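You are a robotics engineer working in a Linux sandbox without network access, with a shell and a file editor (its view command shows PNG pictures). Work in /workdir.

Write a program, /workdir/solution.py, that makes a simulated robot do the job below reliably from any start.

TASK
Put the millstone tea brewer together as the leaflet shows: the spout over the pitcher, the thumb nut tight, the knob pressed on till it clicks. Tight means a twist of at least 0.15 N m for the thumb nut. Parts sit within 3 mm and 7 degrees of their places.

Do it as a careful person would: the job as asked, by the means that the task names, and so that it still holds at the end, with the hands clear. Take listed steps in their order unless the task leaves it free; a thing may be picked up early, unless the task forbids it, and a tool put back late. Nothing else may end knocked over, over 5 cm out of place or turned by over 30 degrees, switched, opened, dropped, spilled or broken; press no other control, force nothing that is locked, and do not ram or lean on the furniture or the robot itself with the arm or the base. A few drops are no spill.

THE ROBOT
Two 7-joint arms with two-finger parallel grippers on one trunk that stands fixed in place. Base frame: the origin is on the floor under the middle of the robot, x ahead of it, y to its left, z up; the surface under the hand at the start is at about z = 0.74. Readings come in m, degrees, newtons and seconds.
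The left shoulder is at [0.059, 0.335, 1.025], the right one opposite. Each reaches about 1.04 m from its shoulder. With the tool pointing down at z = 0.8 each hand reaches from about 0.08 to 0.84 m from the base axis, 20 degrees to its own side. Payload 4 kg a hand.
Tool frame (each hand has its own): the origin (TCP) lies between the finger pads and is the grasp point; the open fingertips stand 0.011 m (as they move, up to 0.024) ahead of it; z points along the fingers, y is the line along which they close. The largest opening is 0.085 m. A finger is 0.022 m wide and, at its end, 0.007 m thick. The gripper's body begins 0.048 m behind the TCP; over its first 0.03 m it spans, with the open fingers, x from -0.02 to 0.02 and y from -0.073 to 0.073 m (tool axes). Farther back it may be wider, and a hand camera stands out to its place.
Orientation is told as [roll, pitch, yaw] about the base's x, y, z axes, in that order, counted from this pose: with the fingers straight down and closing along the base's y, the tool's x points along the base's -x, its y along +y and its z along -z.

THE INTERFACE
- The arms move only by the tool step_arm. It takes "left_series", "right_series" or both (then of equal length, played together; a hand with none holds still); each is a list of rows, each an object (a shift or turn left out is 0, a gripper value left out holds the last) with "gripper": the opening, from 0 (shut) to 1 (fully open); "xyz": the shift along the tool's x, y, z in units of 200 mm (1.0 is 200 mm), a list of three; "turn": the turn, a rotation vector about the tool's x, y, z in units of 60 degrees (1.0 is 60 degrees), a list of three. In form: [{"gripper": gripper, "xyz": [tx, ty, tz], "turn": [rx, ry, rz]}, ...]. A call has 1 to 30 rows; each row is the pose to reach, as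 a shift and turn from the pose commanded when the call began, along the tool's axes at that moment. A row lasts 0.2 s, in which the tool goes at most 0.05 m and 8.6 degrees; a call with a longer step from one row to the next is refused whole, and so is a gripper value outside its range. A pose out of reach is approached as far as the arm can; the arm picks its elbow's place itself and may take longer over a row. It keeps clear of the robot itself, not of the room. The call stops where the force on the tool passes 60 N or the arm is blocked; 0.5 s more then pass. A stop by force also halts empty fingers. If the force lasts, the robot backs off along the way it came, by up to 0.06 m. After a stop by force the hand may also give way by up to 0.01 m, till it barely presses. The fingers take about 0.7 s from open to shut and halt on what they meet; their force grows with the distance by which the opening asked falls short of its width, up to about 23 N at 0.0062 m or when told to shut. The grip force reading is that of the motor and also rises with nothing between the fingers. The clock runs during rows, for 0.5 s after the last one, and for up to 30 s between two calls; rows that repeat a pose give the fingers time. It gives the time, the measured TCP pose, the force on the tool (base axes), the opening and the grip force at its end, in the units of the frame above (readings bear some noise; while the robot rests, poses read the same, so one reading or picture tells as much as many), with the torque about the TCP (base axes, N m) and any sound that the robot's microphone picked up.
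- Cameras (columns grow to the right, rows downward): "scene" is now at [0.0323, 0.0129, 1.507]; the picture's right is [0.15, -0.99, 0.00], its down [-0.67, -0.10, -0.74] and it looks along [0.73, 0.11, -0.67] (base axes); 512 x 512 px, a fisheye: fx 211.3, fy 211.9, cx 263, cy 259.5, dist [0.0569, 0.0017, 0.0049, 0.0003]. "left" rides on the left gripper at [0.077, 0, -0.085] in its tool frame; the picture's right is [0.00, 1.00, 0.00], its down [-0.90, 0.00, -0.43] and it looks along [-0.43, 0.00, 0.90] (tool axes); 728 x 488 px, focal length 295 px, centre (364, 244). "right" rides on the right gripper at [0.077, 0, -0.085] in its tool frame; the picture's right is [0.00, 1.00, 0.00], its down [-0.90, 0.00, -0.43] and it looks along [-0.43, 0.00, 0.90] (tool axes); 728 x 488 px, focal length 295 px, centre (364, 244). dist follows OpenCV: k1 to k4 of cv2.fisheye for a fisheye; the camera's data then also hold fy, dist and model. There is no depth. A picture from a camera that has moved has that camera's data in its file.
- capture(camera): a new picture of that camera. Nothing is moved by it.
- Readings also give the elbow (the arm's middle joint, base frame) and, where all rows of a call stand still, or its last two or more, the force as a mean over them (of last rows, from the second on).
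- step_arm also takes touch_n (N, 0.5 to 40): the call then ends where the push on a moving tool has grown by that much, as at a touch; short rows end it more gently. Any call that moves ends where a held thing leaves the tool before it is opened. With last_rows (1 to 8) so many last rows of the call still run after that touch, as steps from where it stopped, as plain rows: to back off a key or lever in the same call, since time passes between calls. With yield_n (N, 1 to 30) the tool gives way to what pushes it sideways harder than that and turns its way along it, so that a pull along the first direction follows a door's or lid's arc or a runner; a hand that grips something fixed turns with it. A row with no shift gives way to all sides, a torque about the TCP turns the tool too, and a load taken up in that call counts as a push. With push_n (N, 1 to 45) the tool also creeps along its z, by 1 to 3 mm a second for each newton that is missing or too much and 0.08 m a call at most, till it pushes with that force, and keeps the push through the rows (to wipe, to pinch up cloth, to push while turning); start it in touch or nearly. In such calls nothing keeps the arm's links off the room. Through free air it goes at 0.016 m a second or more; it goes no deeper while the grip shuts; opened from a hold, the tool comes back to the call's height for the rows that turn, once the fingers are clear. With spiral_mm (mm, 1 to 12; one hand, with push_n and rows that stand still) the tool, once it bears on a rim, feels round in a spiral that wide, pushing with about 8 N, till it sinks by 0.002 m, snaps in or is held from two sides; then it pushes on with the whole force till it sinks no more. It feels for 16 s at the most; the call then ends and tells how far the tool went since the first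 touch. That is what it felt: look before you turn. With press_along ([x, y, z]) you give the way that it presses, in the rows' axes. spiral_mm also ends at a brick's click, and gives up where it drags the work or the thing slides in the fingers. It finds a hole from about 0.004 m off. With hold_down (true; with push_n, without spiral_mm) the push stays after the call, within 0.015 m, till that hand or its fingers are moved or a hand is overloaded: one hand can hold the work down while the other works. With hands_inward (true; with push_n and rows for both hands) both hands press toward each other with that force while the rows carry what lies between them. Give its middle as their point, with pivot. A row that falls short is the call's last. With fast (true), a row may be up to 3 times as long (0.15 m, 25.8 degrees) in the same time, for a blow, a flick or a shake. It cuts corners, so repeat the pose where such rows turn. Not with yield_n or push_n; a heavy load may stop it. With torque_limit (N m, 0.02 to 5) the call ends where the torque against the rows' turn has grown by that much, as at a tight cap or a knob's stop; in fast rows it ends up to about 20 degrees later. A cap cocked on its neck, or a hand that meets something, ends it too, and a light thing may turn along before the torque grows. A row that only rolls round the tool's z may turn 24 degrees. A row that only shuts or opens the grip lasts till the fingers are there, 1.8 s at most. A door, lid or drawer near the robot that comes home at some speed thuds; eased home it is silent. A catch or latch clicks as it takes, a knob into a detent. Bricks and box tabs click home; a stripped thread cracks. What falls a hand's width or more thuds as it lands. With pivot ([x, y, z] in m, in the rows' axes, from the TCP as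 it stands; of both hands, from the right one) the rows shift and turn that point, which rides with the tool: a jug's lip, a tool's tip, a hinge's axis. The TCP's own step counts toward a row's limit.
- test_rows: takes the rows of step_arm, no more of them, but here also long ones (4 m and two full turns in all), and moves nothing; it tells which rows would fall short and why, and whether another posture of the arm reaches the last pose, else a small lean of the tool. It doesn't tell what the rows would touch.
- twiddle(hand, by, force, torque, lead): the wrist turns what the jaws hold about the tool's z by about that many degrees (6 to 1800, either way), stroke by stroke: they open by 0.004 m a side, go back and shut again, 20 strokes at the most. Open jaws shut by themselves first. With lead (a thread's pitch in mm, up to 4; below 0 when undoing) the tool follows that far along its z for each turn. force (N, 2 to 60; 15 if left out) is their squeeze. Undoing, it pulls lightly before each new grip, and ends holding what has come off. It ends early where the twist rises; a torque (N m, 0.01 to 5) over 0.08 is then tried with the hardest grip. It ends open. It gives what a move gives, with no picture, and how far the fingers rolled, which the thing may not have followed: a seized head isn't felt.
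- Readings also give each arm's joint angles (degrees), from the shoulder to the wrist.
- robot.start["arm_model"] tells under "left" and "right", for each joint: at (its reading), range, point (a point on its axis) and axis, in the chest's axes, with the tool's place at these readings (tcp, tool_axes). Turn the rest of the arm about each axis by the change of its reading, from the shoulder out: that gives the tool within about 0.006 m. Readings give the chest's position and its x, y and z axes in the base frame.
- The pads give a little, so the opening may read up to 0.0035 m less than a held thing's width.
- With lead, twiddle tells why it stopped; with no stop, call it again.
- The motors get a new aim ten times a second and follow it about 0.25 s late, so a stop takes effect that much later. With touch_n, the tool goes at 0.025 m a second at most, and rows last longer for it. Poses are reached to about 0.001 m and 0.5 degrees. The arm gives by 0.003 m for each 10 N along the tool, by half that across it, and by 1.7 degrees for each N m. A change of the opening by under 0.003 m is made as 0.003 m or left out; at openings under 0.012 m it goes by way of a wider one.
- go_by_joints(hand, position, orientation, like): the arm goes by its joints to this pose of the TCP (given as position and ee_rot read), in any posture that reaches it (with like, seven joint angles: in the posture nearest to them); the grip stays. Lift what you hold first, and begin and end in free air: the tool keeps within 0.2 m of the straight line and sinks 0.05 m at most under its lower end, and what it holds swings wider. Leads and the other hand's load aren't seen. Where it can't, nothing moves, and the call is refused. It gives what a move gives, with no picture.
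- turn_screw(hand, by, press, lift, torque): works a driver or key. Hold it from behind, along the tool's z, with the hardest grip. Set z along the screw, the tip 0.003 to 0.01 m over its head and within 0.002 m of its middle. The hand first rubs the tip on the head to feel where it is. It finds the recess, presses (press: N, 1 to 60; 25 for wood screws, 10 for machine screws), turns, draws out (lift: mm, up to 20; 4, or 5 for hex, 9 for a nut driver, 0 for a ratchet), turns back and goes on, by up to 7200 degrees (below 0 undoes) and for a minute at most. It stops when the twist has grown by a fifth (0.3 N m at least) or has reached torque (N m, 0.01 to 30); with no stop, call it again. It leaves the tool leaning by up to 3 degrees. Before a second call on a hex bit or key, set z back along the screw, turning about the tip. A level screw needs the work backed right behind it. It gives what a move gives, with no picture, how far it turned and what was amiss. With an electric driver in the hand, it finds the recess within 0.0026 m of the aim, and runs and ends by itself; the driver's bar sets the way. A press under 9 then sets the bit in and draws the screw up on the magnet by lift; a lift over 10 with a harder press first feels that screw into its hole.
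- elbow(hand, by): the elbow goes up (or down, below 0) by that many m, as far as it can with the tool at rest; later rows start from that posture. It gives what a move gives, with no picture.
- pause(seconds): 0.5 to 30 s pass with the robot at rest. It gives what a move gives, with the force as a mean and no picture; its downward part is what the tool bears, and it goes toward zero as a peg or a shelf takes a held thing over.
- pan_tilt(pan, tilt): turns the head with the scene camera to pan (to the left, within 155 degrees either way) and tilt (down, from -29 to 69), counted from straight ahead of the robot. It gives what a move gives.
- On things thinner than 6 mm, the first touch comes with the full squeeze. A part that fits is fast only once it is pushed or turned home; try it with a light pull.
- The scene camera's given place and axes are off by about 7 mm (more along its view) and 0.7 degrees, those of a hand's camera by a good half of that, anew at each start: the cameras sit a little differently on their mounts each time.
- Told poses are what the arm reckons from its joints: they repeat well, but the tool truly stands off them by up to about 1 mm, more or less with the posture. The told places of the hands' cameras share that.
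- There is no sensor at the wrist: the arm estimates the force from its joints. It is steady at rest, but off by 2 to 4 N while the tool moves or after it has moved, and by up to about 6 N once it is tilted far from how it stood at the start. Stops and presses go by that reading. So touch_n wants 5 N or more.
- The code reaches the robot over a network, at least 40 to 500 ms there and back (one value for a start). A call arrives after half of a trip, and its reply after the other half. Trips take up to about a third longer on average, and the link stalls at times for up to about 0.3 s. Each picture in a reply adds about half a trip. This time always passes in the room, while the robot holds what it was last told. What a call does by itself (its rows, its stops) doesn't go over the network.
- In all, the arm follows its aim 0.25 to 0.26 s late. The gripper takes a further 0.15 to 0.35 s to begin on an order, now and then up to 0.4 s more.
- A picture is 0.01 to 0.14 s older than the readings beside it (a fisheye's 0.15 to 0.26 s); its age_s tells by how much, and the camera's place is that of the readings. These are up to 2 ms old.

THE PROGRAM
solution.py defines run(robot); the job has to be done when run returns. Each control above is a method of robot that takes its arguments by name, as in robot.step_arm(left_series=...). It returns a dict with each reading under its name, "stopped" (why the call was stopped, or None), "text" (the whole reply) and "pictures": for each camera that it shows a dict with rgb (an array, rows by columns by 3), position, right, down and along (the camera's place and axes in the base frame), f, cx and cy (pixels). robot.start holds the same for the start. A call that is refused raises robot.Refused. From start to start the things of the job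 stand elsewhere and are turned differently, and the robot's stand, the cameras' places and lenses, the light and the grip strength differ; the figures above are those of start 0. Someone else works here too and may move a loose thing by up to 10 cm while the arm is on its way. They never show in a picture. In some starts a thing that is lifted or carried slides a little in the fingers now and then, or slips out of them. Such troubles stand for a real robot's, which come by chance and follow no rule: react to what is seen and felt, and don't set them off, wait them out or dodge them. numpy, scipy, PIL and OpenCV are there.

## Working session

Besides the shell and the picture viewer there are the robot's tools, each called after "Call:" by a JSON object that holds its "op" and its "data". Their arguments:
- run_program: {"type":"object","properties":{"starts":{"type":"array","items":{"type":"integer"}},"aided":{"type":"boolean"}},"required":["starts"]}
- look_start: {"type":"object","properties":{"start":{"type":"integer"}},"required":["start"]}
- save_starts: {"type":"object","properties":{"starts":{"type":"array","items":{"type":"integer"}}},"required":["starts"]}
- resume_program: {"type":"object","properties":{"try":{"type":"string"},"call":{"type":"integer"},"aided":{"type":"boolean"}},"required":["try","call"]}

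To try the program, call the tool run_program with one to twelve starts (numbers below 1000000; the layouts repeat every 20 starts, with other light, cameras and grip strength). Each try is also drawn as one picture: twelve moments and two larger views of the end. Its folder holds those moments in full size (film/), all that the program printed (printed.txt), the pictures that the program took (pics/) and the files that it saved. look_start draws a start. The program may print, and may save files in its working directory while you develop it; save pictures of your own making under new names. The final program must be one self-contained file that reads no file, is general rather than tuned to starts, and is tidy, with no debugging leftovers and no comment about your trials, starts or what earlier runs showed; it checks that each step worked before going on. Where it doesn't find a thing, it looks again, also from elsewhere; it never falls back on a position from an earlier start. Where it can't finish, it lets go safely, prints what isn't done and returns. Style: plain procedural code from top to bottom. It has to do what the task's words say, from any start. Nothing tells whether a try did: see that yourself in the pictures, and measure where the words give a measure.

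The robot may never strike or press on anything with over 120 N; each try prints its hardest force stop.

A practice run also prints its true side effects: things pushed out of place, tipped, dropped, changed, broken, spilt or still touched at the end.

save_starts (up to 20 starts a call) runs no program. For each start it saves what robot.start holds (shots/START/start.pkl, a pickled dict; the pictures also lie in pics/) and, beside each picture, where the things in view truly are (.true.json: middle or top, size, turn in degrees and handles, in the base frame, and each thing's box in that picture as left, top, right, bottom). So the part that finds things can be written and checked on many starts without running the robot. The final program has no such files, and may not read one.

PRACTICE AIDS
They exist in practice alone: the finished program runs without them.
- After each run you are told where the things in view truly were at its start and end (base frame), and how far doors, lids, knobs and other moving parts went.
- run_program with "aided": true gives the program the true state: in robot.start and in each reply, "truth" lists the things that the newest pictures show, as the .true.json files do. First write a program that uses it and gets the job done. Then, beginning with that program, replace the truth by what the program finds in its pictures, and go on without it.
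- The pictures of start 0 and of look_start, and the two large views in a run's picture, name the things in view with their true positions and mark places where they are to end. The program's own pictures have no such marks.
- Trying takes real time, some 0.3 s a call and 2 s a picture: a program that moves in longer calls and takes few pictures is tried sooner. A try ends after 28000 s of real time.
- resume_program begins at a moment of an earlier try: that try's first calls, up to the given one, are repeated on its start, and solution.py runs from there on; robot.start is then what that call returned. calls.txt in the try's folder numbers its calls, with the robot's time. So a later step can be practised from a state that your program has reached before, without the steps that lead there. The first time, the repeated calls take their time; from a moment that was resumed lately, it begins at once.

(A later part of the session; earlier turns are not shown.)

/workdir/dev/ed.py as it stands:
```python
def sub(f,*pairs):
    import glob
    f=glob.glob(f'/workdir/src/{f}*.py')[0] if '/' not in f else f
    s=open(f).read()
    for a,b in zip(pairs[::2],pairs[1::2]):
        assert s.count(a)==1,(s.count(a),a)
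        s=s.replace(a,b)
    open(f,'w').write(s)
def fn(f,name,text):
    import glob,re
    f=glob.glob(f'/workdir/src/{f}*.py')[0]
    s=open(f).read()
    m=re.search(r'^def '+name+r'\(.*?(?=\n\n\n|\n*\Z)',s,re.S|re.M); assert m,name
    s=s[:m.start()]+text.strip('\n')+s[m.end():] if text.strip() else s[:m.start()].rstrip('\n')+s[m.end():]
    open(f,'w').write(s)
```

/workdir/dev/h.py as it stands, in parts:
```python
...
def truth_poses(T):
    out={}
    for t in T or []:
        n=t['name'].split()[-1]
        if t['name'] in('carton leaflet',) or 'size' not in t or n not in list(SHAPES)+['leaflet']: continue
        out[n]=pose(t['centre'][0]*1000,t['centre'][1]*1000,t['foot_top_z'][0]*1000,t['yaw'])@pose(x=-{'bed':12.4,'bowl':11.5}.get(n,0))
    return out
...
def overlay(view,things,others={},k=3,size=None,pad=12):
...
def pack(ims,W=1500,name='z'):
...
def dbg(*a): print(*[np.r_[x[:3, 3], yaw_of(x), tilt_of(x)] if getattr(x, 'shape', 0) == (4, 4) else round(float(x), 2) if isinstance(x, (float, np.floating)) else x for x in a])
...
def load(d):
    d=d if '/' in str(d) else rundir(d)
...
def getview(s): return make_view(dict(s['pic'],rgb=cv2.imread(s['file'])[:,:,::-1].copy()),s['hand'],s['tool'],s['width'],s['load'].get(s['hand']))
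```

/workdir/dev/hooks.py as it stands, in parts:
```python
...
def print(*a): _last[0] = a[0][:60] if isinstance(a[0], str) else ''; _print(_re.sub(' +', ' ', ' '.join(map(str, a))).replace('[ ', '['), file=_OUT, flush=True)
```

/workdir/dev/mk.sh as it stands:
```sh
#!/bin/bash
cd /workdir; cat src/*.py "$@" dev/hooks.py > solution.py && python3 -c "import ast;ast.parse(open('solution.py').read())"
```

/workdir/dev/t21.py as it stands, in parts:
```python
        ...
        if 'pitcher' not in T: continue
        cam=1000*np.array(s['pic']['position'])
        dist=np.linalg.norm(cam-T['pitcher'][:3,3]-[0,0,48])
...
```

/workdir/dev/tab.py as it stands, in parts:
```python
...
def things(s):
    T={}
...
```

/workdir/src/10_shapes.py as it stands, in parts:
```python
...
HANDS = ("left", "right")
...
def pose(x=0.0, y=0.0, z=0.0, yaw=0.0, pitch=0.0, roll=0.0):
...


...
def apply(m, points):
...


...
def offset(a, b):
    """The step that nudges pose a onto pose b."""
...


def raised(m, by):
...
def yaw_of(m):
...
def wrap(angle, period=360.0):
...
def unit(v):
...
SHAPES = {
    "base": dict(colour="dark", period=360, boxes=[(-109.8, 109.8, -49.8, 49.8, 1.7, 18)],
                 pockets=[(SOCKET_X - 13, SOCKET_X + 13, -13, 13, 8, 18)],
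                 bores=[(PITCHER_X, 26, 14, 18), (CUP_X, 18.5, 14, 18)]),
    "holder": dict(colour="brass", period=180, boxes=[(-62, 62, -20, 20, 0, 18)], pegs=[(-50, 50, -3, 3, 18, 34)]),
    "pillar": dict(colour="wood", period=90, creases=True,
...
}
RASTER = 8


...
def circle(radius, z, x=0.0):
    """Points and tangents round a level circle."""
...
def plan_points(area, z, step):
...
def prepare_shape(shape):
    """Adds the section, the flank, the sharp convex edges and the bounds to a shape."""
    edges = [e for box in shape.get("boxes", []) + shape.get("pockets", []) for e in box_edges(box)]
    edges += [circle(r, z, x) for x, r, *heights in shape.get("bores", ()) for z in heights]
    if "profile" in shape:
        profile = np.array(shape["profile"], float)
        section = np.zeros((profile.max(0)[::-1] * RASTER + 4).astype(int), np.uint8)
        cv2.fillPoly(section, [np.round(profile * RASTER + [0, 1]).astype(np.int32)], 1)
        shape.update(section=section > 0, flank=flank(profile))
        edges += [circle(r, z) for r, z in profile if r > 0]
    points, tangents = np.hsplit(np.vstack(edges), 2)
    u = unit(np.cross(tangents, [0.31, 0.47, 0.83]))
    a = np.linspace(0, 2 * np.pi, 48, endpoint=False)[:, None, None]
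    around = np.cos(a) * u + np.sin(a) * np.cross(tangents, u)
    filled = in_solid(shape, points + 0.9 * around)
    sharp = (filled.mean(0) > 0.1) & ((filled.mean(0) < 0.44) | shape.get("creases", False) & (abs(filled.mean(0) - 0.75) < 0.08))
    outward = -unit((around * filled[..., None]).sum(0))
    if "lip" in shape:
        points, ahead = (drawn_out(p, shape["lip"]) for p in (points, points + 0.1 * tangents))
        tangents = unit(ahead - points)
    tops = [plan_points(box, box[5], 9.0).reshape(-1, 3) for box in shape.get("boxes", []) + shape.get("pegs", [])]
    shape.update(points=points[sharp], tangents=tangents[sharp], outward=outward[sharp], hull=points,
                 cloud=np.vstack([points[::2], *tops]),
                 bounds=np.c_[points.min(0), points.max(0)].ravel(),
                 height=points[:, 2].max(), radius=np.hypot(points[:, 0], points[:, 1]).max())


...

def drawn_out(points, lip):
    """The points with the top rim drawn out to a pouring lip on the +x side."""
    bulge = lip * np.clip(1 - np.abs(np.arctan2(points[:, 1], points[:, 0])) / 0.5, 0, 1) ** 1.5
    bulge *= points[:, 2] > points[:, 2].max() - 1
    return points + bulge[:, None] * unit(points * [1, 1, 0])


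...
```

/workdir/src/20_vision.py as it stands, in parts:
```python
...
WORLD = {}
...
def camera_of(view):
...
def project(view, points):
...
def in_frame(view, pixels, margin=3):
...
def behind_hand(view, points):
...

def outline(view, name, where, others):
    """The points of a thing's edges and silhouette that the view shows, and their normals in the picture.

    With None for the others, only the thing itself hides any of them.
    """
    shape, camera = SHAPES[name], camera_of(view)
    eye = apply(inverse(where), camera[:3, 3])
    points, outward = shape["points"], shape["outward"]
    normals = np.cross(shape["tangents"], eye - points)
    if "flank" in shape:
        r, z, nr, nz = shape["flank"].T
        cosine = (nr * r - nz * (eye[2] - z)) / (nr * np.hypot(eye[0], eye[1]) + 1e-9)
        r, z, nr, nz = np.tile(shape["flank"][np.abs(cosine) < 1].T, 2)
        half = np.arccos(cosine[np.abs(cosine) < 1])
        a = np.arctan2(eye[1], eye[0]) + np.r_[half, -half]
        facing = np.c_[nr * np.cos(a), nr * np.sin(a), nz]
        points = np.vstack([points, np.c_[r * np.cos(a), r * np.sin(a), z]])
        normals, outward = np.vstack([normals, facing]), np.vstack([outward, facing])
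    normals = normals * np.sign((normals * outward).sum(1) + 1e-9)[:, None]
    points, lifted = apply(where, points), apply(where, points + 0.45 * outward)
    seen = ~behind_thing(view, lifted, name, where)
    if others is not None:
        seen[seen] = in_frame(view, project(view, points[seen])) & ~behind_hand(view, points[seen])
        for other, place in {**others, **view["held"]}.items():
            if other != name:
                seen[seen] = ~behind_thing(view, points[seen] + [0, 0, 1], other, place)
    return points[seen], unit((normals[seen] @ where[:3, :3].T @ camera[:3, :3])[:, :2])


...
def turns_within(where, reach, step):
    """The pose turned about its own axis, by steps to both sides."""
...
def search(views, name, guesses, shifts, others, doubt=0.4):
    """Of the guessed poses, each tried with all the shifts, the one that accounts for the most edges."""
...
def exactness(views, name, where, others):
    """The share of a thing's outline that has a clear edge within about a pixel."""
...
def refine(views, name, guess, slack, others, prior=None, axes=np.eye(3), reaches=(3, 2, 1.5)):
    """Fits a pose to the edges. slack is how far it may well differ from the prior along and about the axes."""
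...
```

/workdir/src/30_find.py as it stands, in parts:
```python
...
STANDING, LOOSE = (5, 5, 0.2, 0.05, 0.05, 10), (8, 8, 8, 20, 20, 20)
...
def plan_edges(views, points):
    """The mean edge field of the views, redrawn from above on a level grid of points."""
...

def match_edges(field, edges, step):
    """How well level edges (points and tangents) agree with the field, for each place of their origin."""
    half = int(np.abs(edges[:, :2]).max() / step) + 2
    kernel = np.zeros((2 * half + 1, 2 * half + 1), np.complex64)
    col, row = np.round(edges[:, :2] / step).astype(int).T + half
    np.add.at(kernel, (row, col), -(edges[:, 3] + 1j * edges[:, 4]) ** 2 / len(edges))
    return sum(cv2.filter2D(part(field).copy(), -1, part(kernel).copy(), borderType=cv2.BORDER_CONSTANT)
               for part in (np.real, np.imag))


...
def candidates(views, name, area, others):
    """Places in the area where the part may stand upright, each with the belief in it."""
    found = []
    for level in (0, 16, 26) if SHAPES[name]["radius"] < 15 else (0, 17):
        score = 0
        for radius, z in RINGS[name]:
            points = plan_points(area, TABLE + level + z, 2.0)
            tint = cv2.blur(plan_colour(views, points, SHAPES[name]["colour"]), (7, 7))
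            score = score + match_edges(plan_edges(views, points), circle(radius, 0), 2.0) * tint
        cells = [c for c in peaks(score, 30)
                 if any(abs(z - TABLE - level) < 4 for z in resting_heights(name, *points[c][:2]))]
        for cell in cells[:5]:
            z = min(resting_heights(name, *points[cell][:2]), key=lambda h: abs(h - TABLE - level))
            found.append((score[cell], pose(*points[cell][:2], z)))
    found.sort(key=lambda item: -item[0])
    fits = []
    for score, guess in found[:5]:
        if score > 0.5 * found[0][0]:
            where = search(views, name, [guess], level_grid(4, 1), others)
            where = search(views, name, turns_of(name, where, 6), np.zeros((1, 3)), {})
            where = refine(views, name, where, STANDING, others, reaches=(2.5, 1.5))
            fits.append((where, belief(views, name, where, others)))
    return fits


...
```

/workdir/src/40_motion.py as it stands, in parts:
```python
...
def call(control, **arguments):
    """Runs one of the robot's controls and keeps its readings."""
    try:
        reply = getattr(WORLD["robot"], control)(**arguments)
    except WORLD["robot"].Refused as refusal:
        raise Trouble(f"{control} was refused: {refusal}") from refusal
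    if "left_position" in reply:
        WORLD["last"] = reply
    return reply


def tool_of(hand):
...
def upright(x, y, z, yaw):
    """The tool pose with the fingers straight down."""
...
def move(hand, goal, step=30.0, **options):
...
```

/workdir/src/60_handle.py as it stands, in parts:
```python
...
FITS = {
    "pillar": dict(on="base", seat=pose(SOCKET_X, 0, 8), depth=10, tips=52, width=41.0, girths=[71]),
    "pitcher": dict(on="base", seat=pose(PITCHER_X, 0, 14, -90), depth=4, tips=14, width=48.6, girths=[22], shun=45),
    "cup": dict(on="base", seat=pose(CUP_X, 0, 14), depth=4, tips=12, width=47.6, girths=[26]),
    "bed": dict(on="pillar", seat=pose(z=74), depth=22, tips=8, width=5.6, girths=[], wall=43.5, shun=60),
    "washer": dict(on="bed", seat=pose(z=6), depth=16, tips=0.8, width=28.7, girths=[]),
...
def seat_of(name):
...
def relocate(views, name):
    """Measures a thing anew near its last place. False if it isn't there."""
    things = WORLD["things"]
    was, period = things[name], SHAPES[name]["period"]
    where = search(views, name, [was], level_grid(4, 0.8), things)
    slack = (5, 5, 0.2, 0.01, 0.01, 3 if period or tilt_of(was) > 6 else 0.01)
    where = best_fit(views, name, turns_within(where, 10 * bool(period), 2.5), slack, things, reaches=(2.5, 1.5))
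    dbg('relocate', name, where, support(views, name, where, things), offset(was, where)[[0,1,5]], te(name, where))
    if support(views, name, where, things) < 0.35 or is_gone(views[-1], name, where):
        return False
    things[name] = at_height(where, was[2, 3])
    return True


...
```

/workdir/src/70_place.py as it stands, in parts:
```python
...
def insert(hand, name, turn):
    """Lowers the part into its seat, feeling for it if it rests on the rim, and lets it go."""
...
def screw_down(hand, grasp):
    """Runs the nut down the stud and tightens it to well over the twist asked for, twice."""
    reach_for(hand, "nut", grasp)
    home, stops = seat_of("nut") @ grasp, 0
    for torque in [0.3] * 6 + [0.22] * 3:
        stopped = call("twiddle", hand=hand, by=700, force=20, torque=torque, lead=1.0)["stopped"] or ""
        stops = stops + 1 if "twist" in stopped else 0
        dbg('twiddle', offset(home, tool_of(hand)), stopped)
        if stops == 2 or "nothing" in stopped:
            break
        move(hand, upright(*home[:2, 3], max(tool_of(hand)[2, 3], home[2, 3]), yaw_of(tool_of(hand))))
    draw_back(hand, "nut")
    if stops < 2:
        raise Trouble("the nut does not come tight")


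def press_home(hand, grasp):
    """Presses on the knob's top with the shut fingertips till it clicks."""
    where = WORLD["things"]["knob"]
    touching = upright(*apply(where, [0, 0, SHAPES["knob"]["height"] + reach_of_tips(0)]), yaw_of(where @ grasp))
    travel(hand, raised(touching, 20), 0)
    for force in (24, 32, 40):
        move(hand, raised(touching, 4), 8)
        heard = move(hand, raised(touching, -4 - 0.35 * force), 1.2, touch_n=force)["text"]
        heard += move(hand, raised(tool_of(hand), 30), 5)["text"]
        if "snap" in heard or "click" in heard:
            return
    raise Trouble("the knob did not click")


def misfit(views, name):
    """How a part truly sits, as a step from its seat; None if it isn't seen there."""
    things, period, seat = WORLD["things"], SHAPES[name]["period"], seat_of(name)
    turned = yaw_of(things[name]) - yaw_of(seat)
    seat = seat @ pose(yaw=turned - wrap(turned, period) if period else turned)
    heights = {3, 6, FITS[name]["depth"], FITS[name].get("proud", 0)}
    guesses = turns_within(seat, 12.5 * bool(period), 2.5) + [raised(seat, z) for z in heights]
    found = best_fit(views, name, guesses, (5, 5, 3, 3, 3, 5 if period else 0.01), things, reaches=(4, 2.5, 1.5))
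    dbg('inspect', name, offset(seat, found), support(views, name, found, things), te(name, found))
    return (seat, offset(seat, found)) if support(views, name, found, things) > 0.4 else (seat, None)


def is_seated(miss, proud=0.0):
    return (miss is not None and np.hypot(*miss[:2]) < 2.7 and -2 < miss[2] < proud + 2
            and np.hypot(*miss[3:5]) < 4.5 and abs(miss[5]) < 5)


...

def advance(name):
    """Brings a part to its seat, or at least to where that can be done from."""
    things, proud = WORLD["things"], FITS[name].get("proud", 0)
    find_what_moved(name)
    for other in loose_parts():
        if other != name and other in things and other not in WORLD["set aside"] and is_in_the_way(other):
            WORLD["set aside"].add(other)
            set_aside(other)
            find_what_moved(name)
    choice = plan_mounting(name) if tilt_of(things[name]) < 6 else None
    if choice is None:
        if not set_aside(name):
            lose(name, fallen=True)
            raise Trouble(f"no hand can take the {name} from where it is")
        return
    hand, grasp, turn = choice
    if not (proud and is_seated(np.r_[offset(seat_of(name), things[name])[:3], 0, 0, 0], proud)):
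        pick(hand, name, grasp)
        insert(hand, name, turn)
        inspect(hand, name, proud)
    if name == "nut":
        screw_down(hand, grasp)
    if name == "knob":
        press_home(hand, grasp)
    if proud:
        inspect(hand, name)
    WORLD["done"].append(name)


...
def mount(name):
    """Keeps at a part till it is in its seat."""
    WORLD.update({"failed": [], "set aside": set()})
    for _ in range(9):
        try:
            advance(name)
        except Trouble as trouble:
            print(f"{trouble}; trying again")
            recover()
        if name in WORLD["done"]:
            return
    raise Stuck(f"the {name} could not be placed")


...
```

```bash
cd /workdir && cat > dev/t23.py <<'EOF'
import sys,re; sys.path.insert(0,'/workdir/dev')
from h import *
def lip_turned(views, where, W=22, lo=22.0, hi=29.5, step=0.5):
    points = plan_points((-30, 30, -30, 30), 48, step)
    spot = points @ [1, 1j, 0]
    slant = (plan_edges(views, apply(where, points)) * np.exp(-2j * np.angle(spot))).imag
    ring=(abs(spot)>lo)&(abs(spot)<hi); spot=spot[ring]; slant=slant[ring]
    def score(yaw):
        off = wrap(np.angle(spot, deg=True) - yaw)
        band = abs(abs(spot) - 23.4 - 3.7*np.clip(1-abs(off)/28.6,0,1)**1.5) < 2.3
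        return (slant * band * np.tanh(off / 3) * np.clip(1 - (off / W)**2, 0, 1)).sum()
    return where @ pose(yaw=max(np.arange(-20, 20, 0.5), key=score))
def soft(v,s): return dict(v,field=cv2.GaussianBlur(v['field'][...,None].view(np.float32),(0,0),s).view(np.complex64)[...,0])
rng=np.random.default_rng(0)
for kind in ('relocate pitcher','inspect pitcher'):
  R=[]
  for d in sorted(glob.glob('runs/01[1357]_*'))+['runs/018_start12']:
    try: L=load(d); txt=open(d+'/dbg.txt').read(); L['views'][0]['load']
    except Exception as e: continue
    for m in re.finditer(r'v(\d+) '+kind+' (.*)',txt):
        k=int(m[1]); T={n:w for n,w in truth_poses(L['views'][k]['truth']).items() if n in SHAPES}
        if 'pitcher' not in T: continue
        t=T['pitcher']
        if kind[0]=='r' and t[2,3]>745: continue
        V=[getview(L['views'][j]) for j in range(k-(3 if 'look_over' in L['views'][k].get('tag','') else 1),k+1)]
        g=t@pose(*rng.normal(0,.7,2),0,rng.uniform(-6,6))
        w=refine(V,'pitcher',g,(5,5,.2,.01,.01,.01),T,reaches=(4,2.5,1.5))
        w2=refine(V,'pitcher',g,(5,5,3,3,3,.01),T,reaches=(4,2.5,1.5))
        Z=np.zeros((1,3))
        R.append([wrap(yaw_of(x)-yaw_of(t)) for x in (search(V,'pitcher',turns_within(w,15,1),Z,T),search(V,'pitcher',turns_within(w2,15,1),Z,T),search([soft(v,1.5) for v in V],'pitcher',turns_within(w,15,1),Z,T,0.2),lip_turned(V,w),lip_turned(V,w2),lip_turned(V,w,28))])
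  R=np.array(R); print(kind,len(R)); print(np.round(R.T)); print(np.sqrt((R**2).mean(0)))
EOF
time python3 dev/t23.py
```

```text
relocate pitcher 20
[[-1.  1.  3.  2. -0.  0.  3. -1. -0.  1.  1.  1.  2.  1. -0. -6.  3.  9. -1.  1.]
 [ 0.  1.  3.  5. -0.  2.  3. -1. -1. -2.  1.  1. -3. -0.  1. -9.  1.  6.  1. -0.]
 [-1.  1.  2.  3. -1.  0.  0. -1. -0. -0.  1.  3. -1.  1.  1. -6.  2.  4. -1.  1.]
 [-1.  1.  1.  3. -1. -1. -0. -2. -1. -3. -1.  3. -0. -1.  0. -7.  3.  0. -1. -1.]
 [-1.  1.  0.  1. -1. -2.  1. -2. -2. -3. -1.  3. -0. -0.  0. -9.  1.  1. -0. -2.]
 [-1.  1.  1.  3. -1. -1. -0. -2. -1. -2. -1.  3. -0. -1.  0. -5.  2.  0. -1. -0.]]
[2.75 2.94 1.96 2.14 2.46 1.66]
inspect pitcher 14
[[ 2.  3.  0. -3. -0.  7.  1. -4.  6. -1.  0.  0. -1.  4.]
 [ 4.  3. -4. -3.  0.  7. -3. -1.  6. -2. -2.  0.  1.  7.]
 [ 2.  3.  1.  1. -0. -1. -1. -1.  6.  1. -1.  1.  2.  9.]
 [ 2.  0. -1.  2.  0. -3. -0. -0.  3.  0. -1.  0. -0.  6.]
 [ 2.  0. -2.  2.  1. -1. -3. -0.  3.  0. -2.  2. -0.  6.]
 [ 2.  0. -1.  2. -1. -3. -0. -0.  3.  0. -1.  0.  0.  6.]]
[3.08 3.68 3.09 2.14 2.36 2.14]
real	0m19.936s
user	0m19.121s
sys	0m0.331s
```

```bash
cd /workdir && cat > dev/t24.py <<'EOF'
import sys; sys.path.insert(0,'/workdir/dev')
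from h import *
ims=[]; name=sys.argv[1]
for d in sys.argv[2:]:
    L=load(d)
    for i,s in enumerate(L['views']):
        T=truth_poses(s['truth'])
        if name not in T: continue
        dist=np.linalg.norm(1000*np.array(s['pic']['position'])-T[name][:3,3])
        if dist<175 and len(ims)<24:
            v=getview(s)
            px=project(v,apply(T[name],[[0,0,10]]))
            if not in_frame(v,px,30)[0]: continue
            w=refine([v],name,T[name],(3,3,.05,.01,.01,.01),{})
            m=overlay(v,{name:w},size=245,pad=6)
            cv2.putText(m,str(i),(3,14),0,.5,(0,0,255)); ims.append(m)
pack(ims)
EOF
python3 dev/t24.py knob runs/018_start12
```

```text
(no output)
```

View /workdir/pics/z.png

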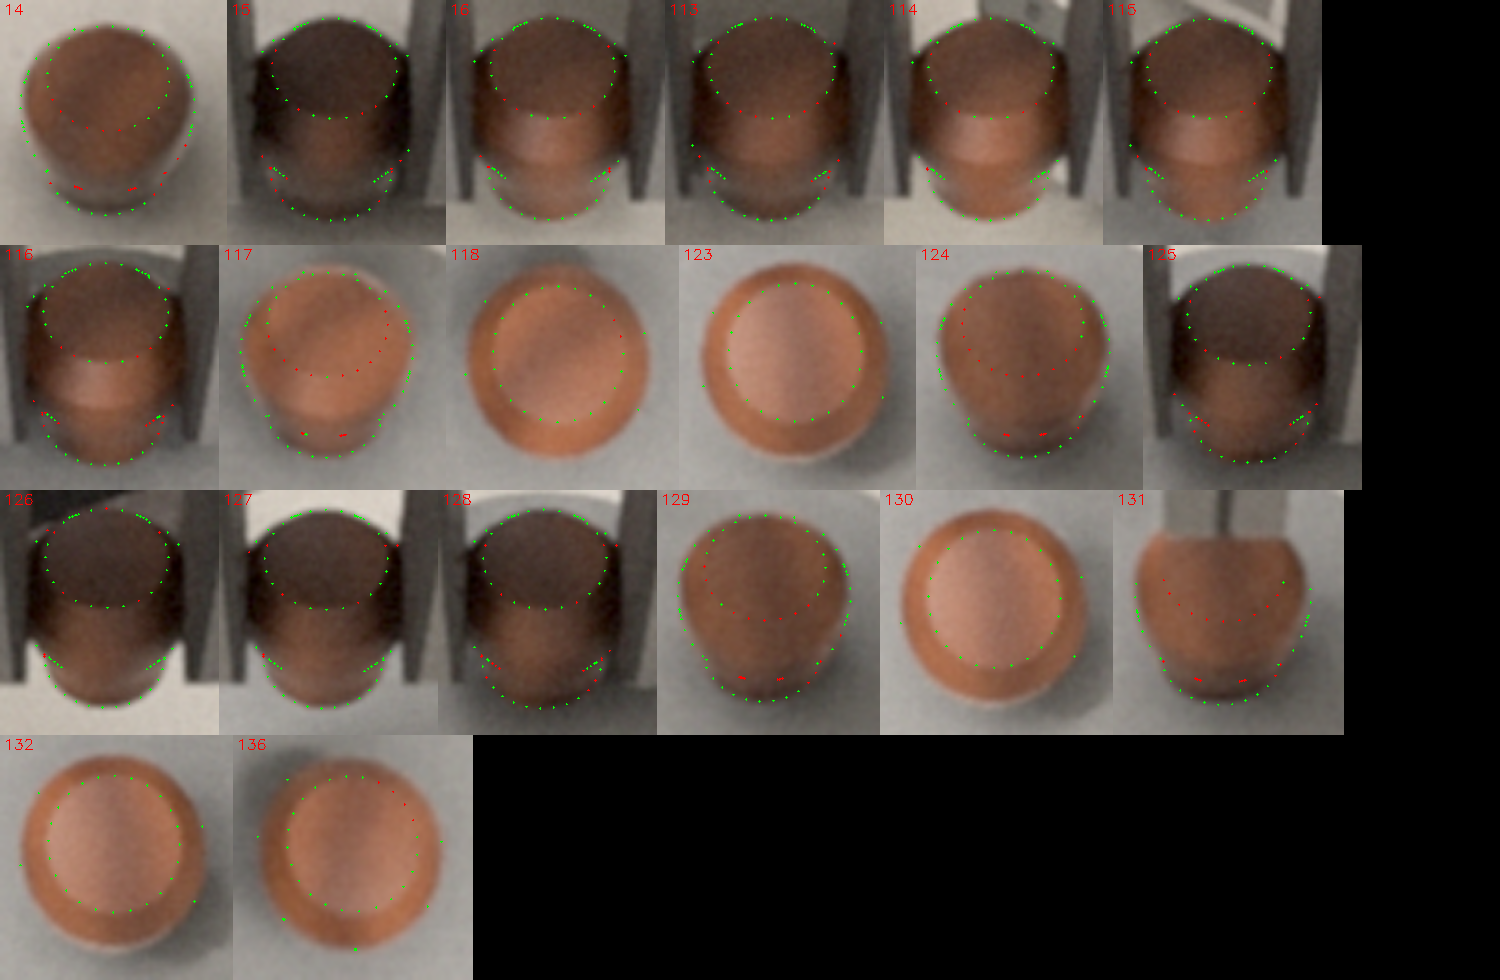

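```bash
cd /workdir && cp -r src /tmp/src_018 && cat > /tmp/e.py <<'EOF'
import sys; sys.path.insert(0,'/workdir/dev')
from ed import *
fn('10','flank','''
def facings(profile):
    """For each stretch of a profile, the angle of its normal above the level (radians)."""
    out, up = np.diff(profile, axis=0).T
    return np.arctan2(-out, up)


def flank(profile):
    """Samples (r, z, normal r, normal z) of a turned surface."""
    samples = []
    for a, b, facing in zip(profile, profile[1:], facings(profile)):
        count = int(np.ceil(np.linalg.norm(b - a) / 1.5))
        samples += [(*(a + (b - a) * (k + 0.5) / count), np.cos(facing), np.sin(facing)) for k in range(count)]
    return np.array(samples)


def soft_bends(profile):
    """Points round the soft bends of a turned surface, their tangents, and the normals on either side."""
    rows = [np.zeros((0, 12))]
    for (r, z), before, after in zip(profile[1:], facings(profile), facings(profile)[1:]):
        if 0 < after - before < 0.6:
            ring = circle(r, z)
            sides = [ring[:, :3] * [1, 1, 0] * np.cos(t) / r + [0, 0, np.sin(t)] for t in (before, after)]
            rows.append(np.hstack([ring, *sides]))
    return np.hsplit(np.vstack(rows), 4)
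''')
sub('10','flank=flank(profile))','flank=flank(profile), bends=soft_bends(profile))')
sub('20','''def outline(view, name, where, others):''','''def silhouette(shape, eye):
    """The points at which a turned surface faces away from the eye, and its normals there."""
    r, z, nr, nz = shape["flank"].T
    cosine = (nr * r - nz * (eye[2] - z)) / (nr * np.hypot(eye[0], eye[1]) + 1e-9)
    r, z, nr, nz = np.tile(shape["flank"][np.abs(cosine) < 1].T, 2)
    half = np.arccos(cosine[np.abs(cosine) < 1])
    a = np.arctan2(eye[1], eye[0]) + np.r_[half, -half]
    points, tangents, before, after = shape["bends"]
    turning = ((eye - points) * before).sum(1) * ((eye - points) * after).sum(1) < 0
    normals = unit(np.cross(tangents, eye - points))
    normals *= np.sign((normals * before).sum(1))[:, None]
    return (np.vstack([np.c_[r * np.cos(a), r * np.sin(a), z], points[turning]]),
            np.vstack([np.c_[nr * np.cos(a), nr * np.sin(a), nz], normals[turning]]))


def outline(view, name, where, others):''','''        r, z, nr, nz = shape["flank"].T
        cosine = (nr * r - nz * (eye[2] - z)) / (nr * np.hypot(eye[0], eye[1]) + 1e-9)
        r, z, nr, nz = np.tile(shape["flank"][np.abs(cosine) < 1].T, 2)
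        half = np.arccos(cosine[np.abs(cosine) < 1])
        a = np.arctan2(eye[1], eye[0]) + np.r_[half, -half]
        facing = np.c_[nr * np.cos(a), nr * np.sin(a), nz]
        points = np.vstack([points, np.c_[r * np.cos(a), r * np.sin(a), z]])
        normals, outward = np.vstack([normals, facing]), np.vstack([outward, facing])
''','''        rim, facing = silhouette(shape, eye)
        points, normals, outward = np.vstack([points, rim]), np.vstack([normals, facing]), np.vstack([outward, facing])
''')
EOF
python3 /tmp/e.py; cat > dev/t25.py <<'EOF'
import sys,re; sys.path.insert(0,'/workdir/dev')
from h import *
# coordinate search on a profile
name='knob'; C=[]
for d in sorted(glob.glob('runs/015_*'))+['runs/018_start12']:
    try: L=load(d); L['views'][0]['load']
    except Exception as e: continue
    n=0
    for i,s in enumerate(L['views']):
        T=truth_poses(s['truth'])
        if name not in T or s['load']: continue
        dist=np.linalg.norm(1000*np.array(s['pic']['position'])-T[name][:3,3])
        if dist<165 and n<5 and s['width']>10 and 'pick' not in s['tag'][:6]:
            v=getview(s); v['told']=camera_of(v)
            if in_frame(v,project(v,apply(T[name],[[0,0,10]])),30)[0] and not behind_hand(v,apply(T[name],SHAPES[name]['hull'])).any(): C.append((v,T[name])); n+=1
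WORLD['mount']={h:np.eye(4) for h in HANDS}
print(len(C))
def score(P):
    SHAPES[name]['profile']=[tuple(p) for p in P]; prepare_shape(SHAPES[name]); R=[]
    for v,t in C:
        w=refine([v],name,t,(3,3,.05,.01,.01,.01),{},reaches=(3,1.5)); R.append(exactness([v],name,w,{}))
    return np.mean(R)
head=[(0, 9), (3.3, 9), (3.3, 0)]
for P in ([(7.7, 0), (7.7, 6), (10, 11), (10.2, 14), (9.6, 16.5),(6.9, 20)],[(7.7, 0), (7.7, 6), (10, 11), (9.9,16),(6.9, 20)],[(7.7, 0), (7.7, 6), (10, 11), (9.6,16),(6.9, 20)],[(7.5, 0), (7.5, 6), (10, 11), (9.9,16),(6.9, 20)],[(7.7, 0), (7.7, 6), (10, 10), (9.9,16),(6.9, 20)],[(7.7, 0), (7.7, 6), (10, 12), (9.9,16),(6.9, 20)],[(7.7, 0), (7.7, 6), (10, 11), (9.9,15),(6.9, 20)],[(7.7, 0), (7.7, 6), (10, 11), (9.7,17),(6.9, 20)],[(7.7, 0), (7.7, 4), (10, 11), (9.9,16),(6.9, 20)],[(7.7, 0), (7.7, 6), (10, 11), (10.1,16),(7.1, 20)]):
    print(P,round(score(head+P+[(0,20)]),3))
EOF
time python3 dev/t25.py
```

```text
13
[(7.7, 0), (7.7, 6), (10, 11), (10.2, 14), (9.6, 16.5), (6.9, 20)] 0.529
[(7.7, 0), (7.7, 6), (10, 11), (9.9, 16), (6.9, 20)] 0.571
[(7.7, 0), (7.7, 6), (10, 11), (9.6, 16), (6.9, 20)] 0.484
[(7.5, 0), (7.5, 6), (10, 11), (9.9, 16), (6.9, 20)] 0.566
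[(7.7, 0), (7.7, 6), (10, 10), (9.9, 16), (6.9, 20)] 0.572
[(7.7, 0), (7.7, 6), (10, 12), (9.9, 16), (6.9, 20)] 0.58
[(7.7, 0), (7.7, 6), (10, 11), (9.9, 15), (6.9, 20)] 0.568
[(7.7, 0), (7.7, 6), (10, 11), (9.7, 17), (6.9, 20)] 0.518
[(7.7, 0), (7.7, 4), (10, 11), (9.9, 16), (6.9, 20)] 0.574
[(7.7, 0), (7.7, 6), (10, 11), (10.1, 16), (7.1, 20)] 0.543
real	0m2.939s
user	0m2.208s
sys	0m0.225s
```

```bash
cd /workdir && cat > /tmp/e.py <<'EOF'
import sys; sys.path.insert(0,'/workdir/dev')
from ed import *
sub('10','''(10, 11), (10.2, 14), (9.6, 16.5),
                          (6.9, 20), (0, 20)]),''','''(10, 11.5), (9.9, 15.7), (6.9, 20),
                          (0, 20)]),''',
'''def drawn_out(points, lip):
    """The points with the top rim drawn out to a pouring lip on the +x side."""
    bulge = lip * np.clip(1 - np.abs(np.arctan2(points[:, 1], points[:, 0])) / 0.5, 0, 1) ** 1.5
    bulge *= points[:, 2] > points[:, 2].max() - 1
''','''def lip_bulge(angle):
    return 3.7 * np.clip(1 - np.abs(angle) / LIP_SPREAD, 0, 1) ** 1.5


def drawn_out(points):
    """The points with the top rim drawn out to a pouring lip on the +x side."""
    bulge = lip_bulge(np.angle(points @ [1, 1j, 0], deg=True)) * (points[:, 2] > points[:, 2].max() - 1)
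''','drawn_out(p, shape["lip"])','drawn_out(p)','lip=3.7','lip=True','RASTER = 8\n','LIP_RADIUS, LIP_SPREAD = 23.4, 28.0\nRASTER = 8\n')
sub('30','''def match_edges(''','''def with_lip_found(views, name, where):
    """The pose turned so that the part's lip, if it has one, lies where the rim's edges slant to a point."""
    if "lip" not in SHAPES[name]:
        return where
    points = plan_points((-30, 30, -30, 30), SHAPES[name]["height"], 0.5)
    spots = points @ [1, 1j, 0]
    slant = (plan_edges(views, apply(where, points)) * np.exp(-2j * np.angle(spots))).imag

    def score(yaw):
        off = wrap(np.angle(spots, deg=True) - yaw)
        rim = (np.abs(np.abs(spots) - LIP_RADIUS - lip_bulge(off)) < 2.3) & (np.abs(off) < LIP_SPREAD)
        return (slant * np.tanh(off / 3) * (1 - (off / LIP_SPREAD) ** 2))[rim].sum()

    return where @ pose(yaw=max(sorted(np.arange(-25, 25, 0.5), key=abs), key=score))


def match_edges(''','''            where = refine(views, name, where, STANDING, others, reaches=(2.5, 1.5))
''','''            where = with_lip_found(views, name, refine(views, name, where, STANDING, others, reaches=(2.5, 1.5)))
''')
sub('60','''slack, things, reaches=(2.5, 1.5))
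''','''slack, things, reaches=(2.5, 1.5))
    where = with_lip_found(views, name, where)
''')
sub('70','''things, reaches=(4, 2.5, 1.5))
''','''things, reaches=(4, 2.5, 1.5))
    found = with_lip_found(views, name, found)
''','proud + 2\n','proud + 2.7\n',
'''        move(hand, upright(*home[:2, 3], max(tool_of(hand)[2, 3], home[2, 3]), yaw_of(tool_of(hand))))
''','''        move(hand, upright(*raised(home, 2)[:3, 3], yaw_of(tool_of(hand))))
''','''    for force in (24, 32, 40):
        move(hand, raised(touching, 4), 8)
        heard = move(hand, raised(touching, -4 - 0.35 * force), 1.2, touch_n=force)["text"]
        heard += move(hand, raised(tool_of(hand), 30), 5)["text"]
        if "snap" in heard or "click" in heard:
            return
''','''    for force in (24, 32, 40):
        move(hand, raised(touching, 4), 8)
        move(hand, raised(touching, -4 - 0.35 * force), 1.2, touch_n=force)
        move(hand, raised(tool_of(hand), 30), 5)
        if WORLD["clicked"]:
            return
''','''    WORLD.update({"failed": [], "set aside": set()})''','''    WORLD.update({"failed": [], "set aside": set(), "clicked": False})''',
'''    if not (proud and is_seated(np.r_[offset(seat_of(name), things[name])[:3], 0, 0, 0], proud)):
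''','''    if not (proud and is_on_stud(name)):
''','''def advance(name):''','''def is_on_stud(name):
    x, y, z = offset(seat_of(name), WORLD["things"][name])[:3]
    return np.hypot(x, y) < 3 and z < FITS[name]["proud"] + 3.5


def advance(name):''')
sub('40','''        WORLD["last"] = reply
''','''        WORLD["last"] = reply
    if "snap" in reply["text"] or "click" in reply["text"]:
        WORLD["clicked"] = True
''')
EOF
python3 /tmp/e.py; grep -h "heard" runs/01*/dbg.txt | sed 's/.*heard/heard/' | sort | uniq -c; cat dev/t16.py; dev/mk.sh
```

```text
      1 heard: pop | stopped in row 3 (left hand): touch
      9 heard: snap
     29 heard: thud
      1 heard: thud, thud
# replays the survey of runs offline
exec(open('/workdir/dev/h.py').read())
for d in sys.argv[1:]:
    L=load(d); T={}
    S=[v for v in L['views'][:14] if 'survey' in v['tag'] or 'find_base' in v['tag']]
    for v in S: T.update(truth_poses(v['truth']))
    WORLD['mount']={h:np.eye(4) for h in HANDS}
    H=[getview(v) for v in S if 'find_base' in v['tag']]; V=[getview(v) for v in S if 'find_base' not in v['tag'] and v['hand']=='left']
    base,sure=find_slab(H,'base',WORK_AREA); th=WORLD['things']={'base':base}
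    e0=offset(T['base'],base)
    calibrate('left',V,th)
    print(d[5:],len(V),round(sure,2),e0[[0,1,5]],offset(T['base'],th['base'])[[0,1,5]],offset(np.eye(4),WORLD['mount']['left']),np.array([support([v],'base',th['base'],{}) for v in V]))
if len(sys.argv)==2: pack([overlay(v,th,size=490,pad=40) for v in V])
```

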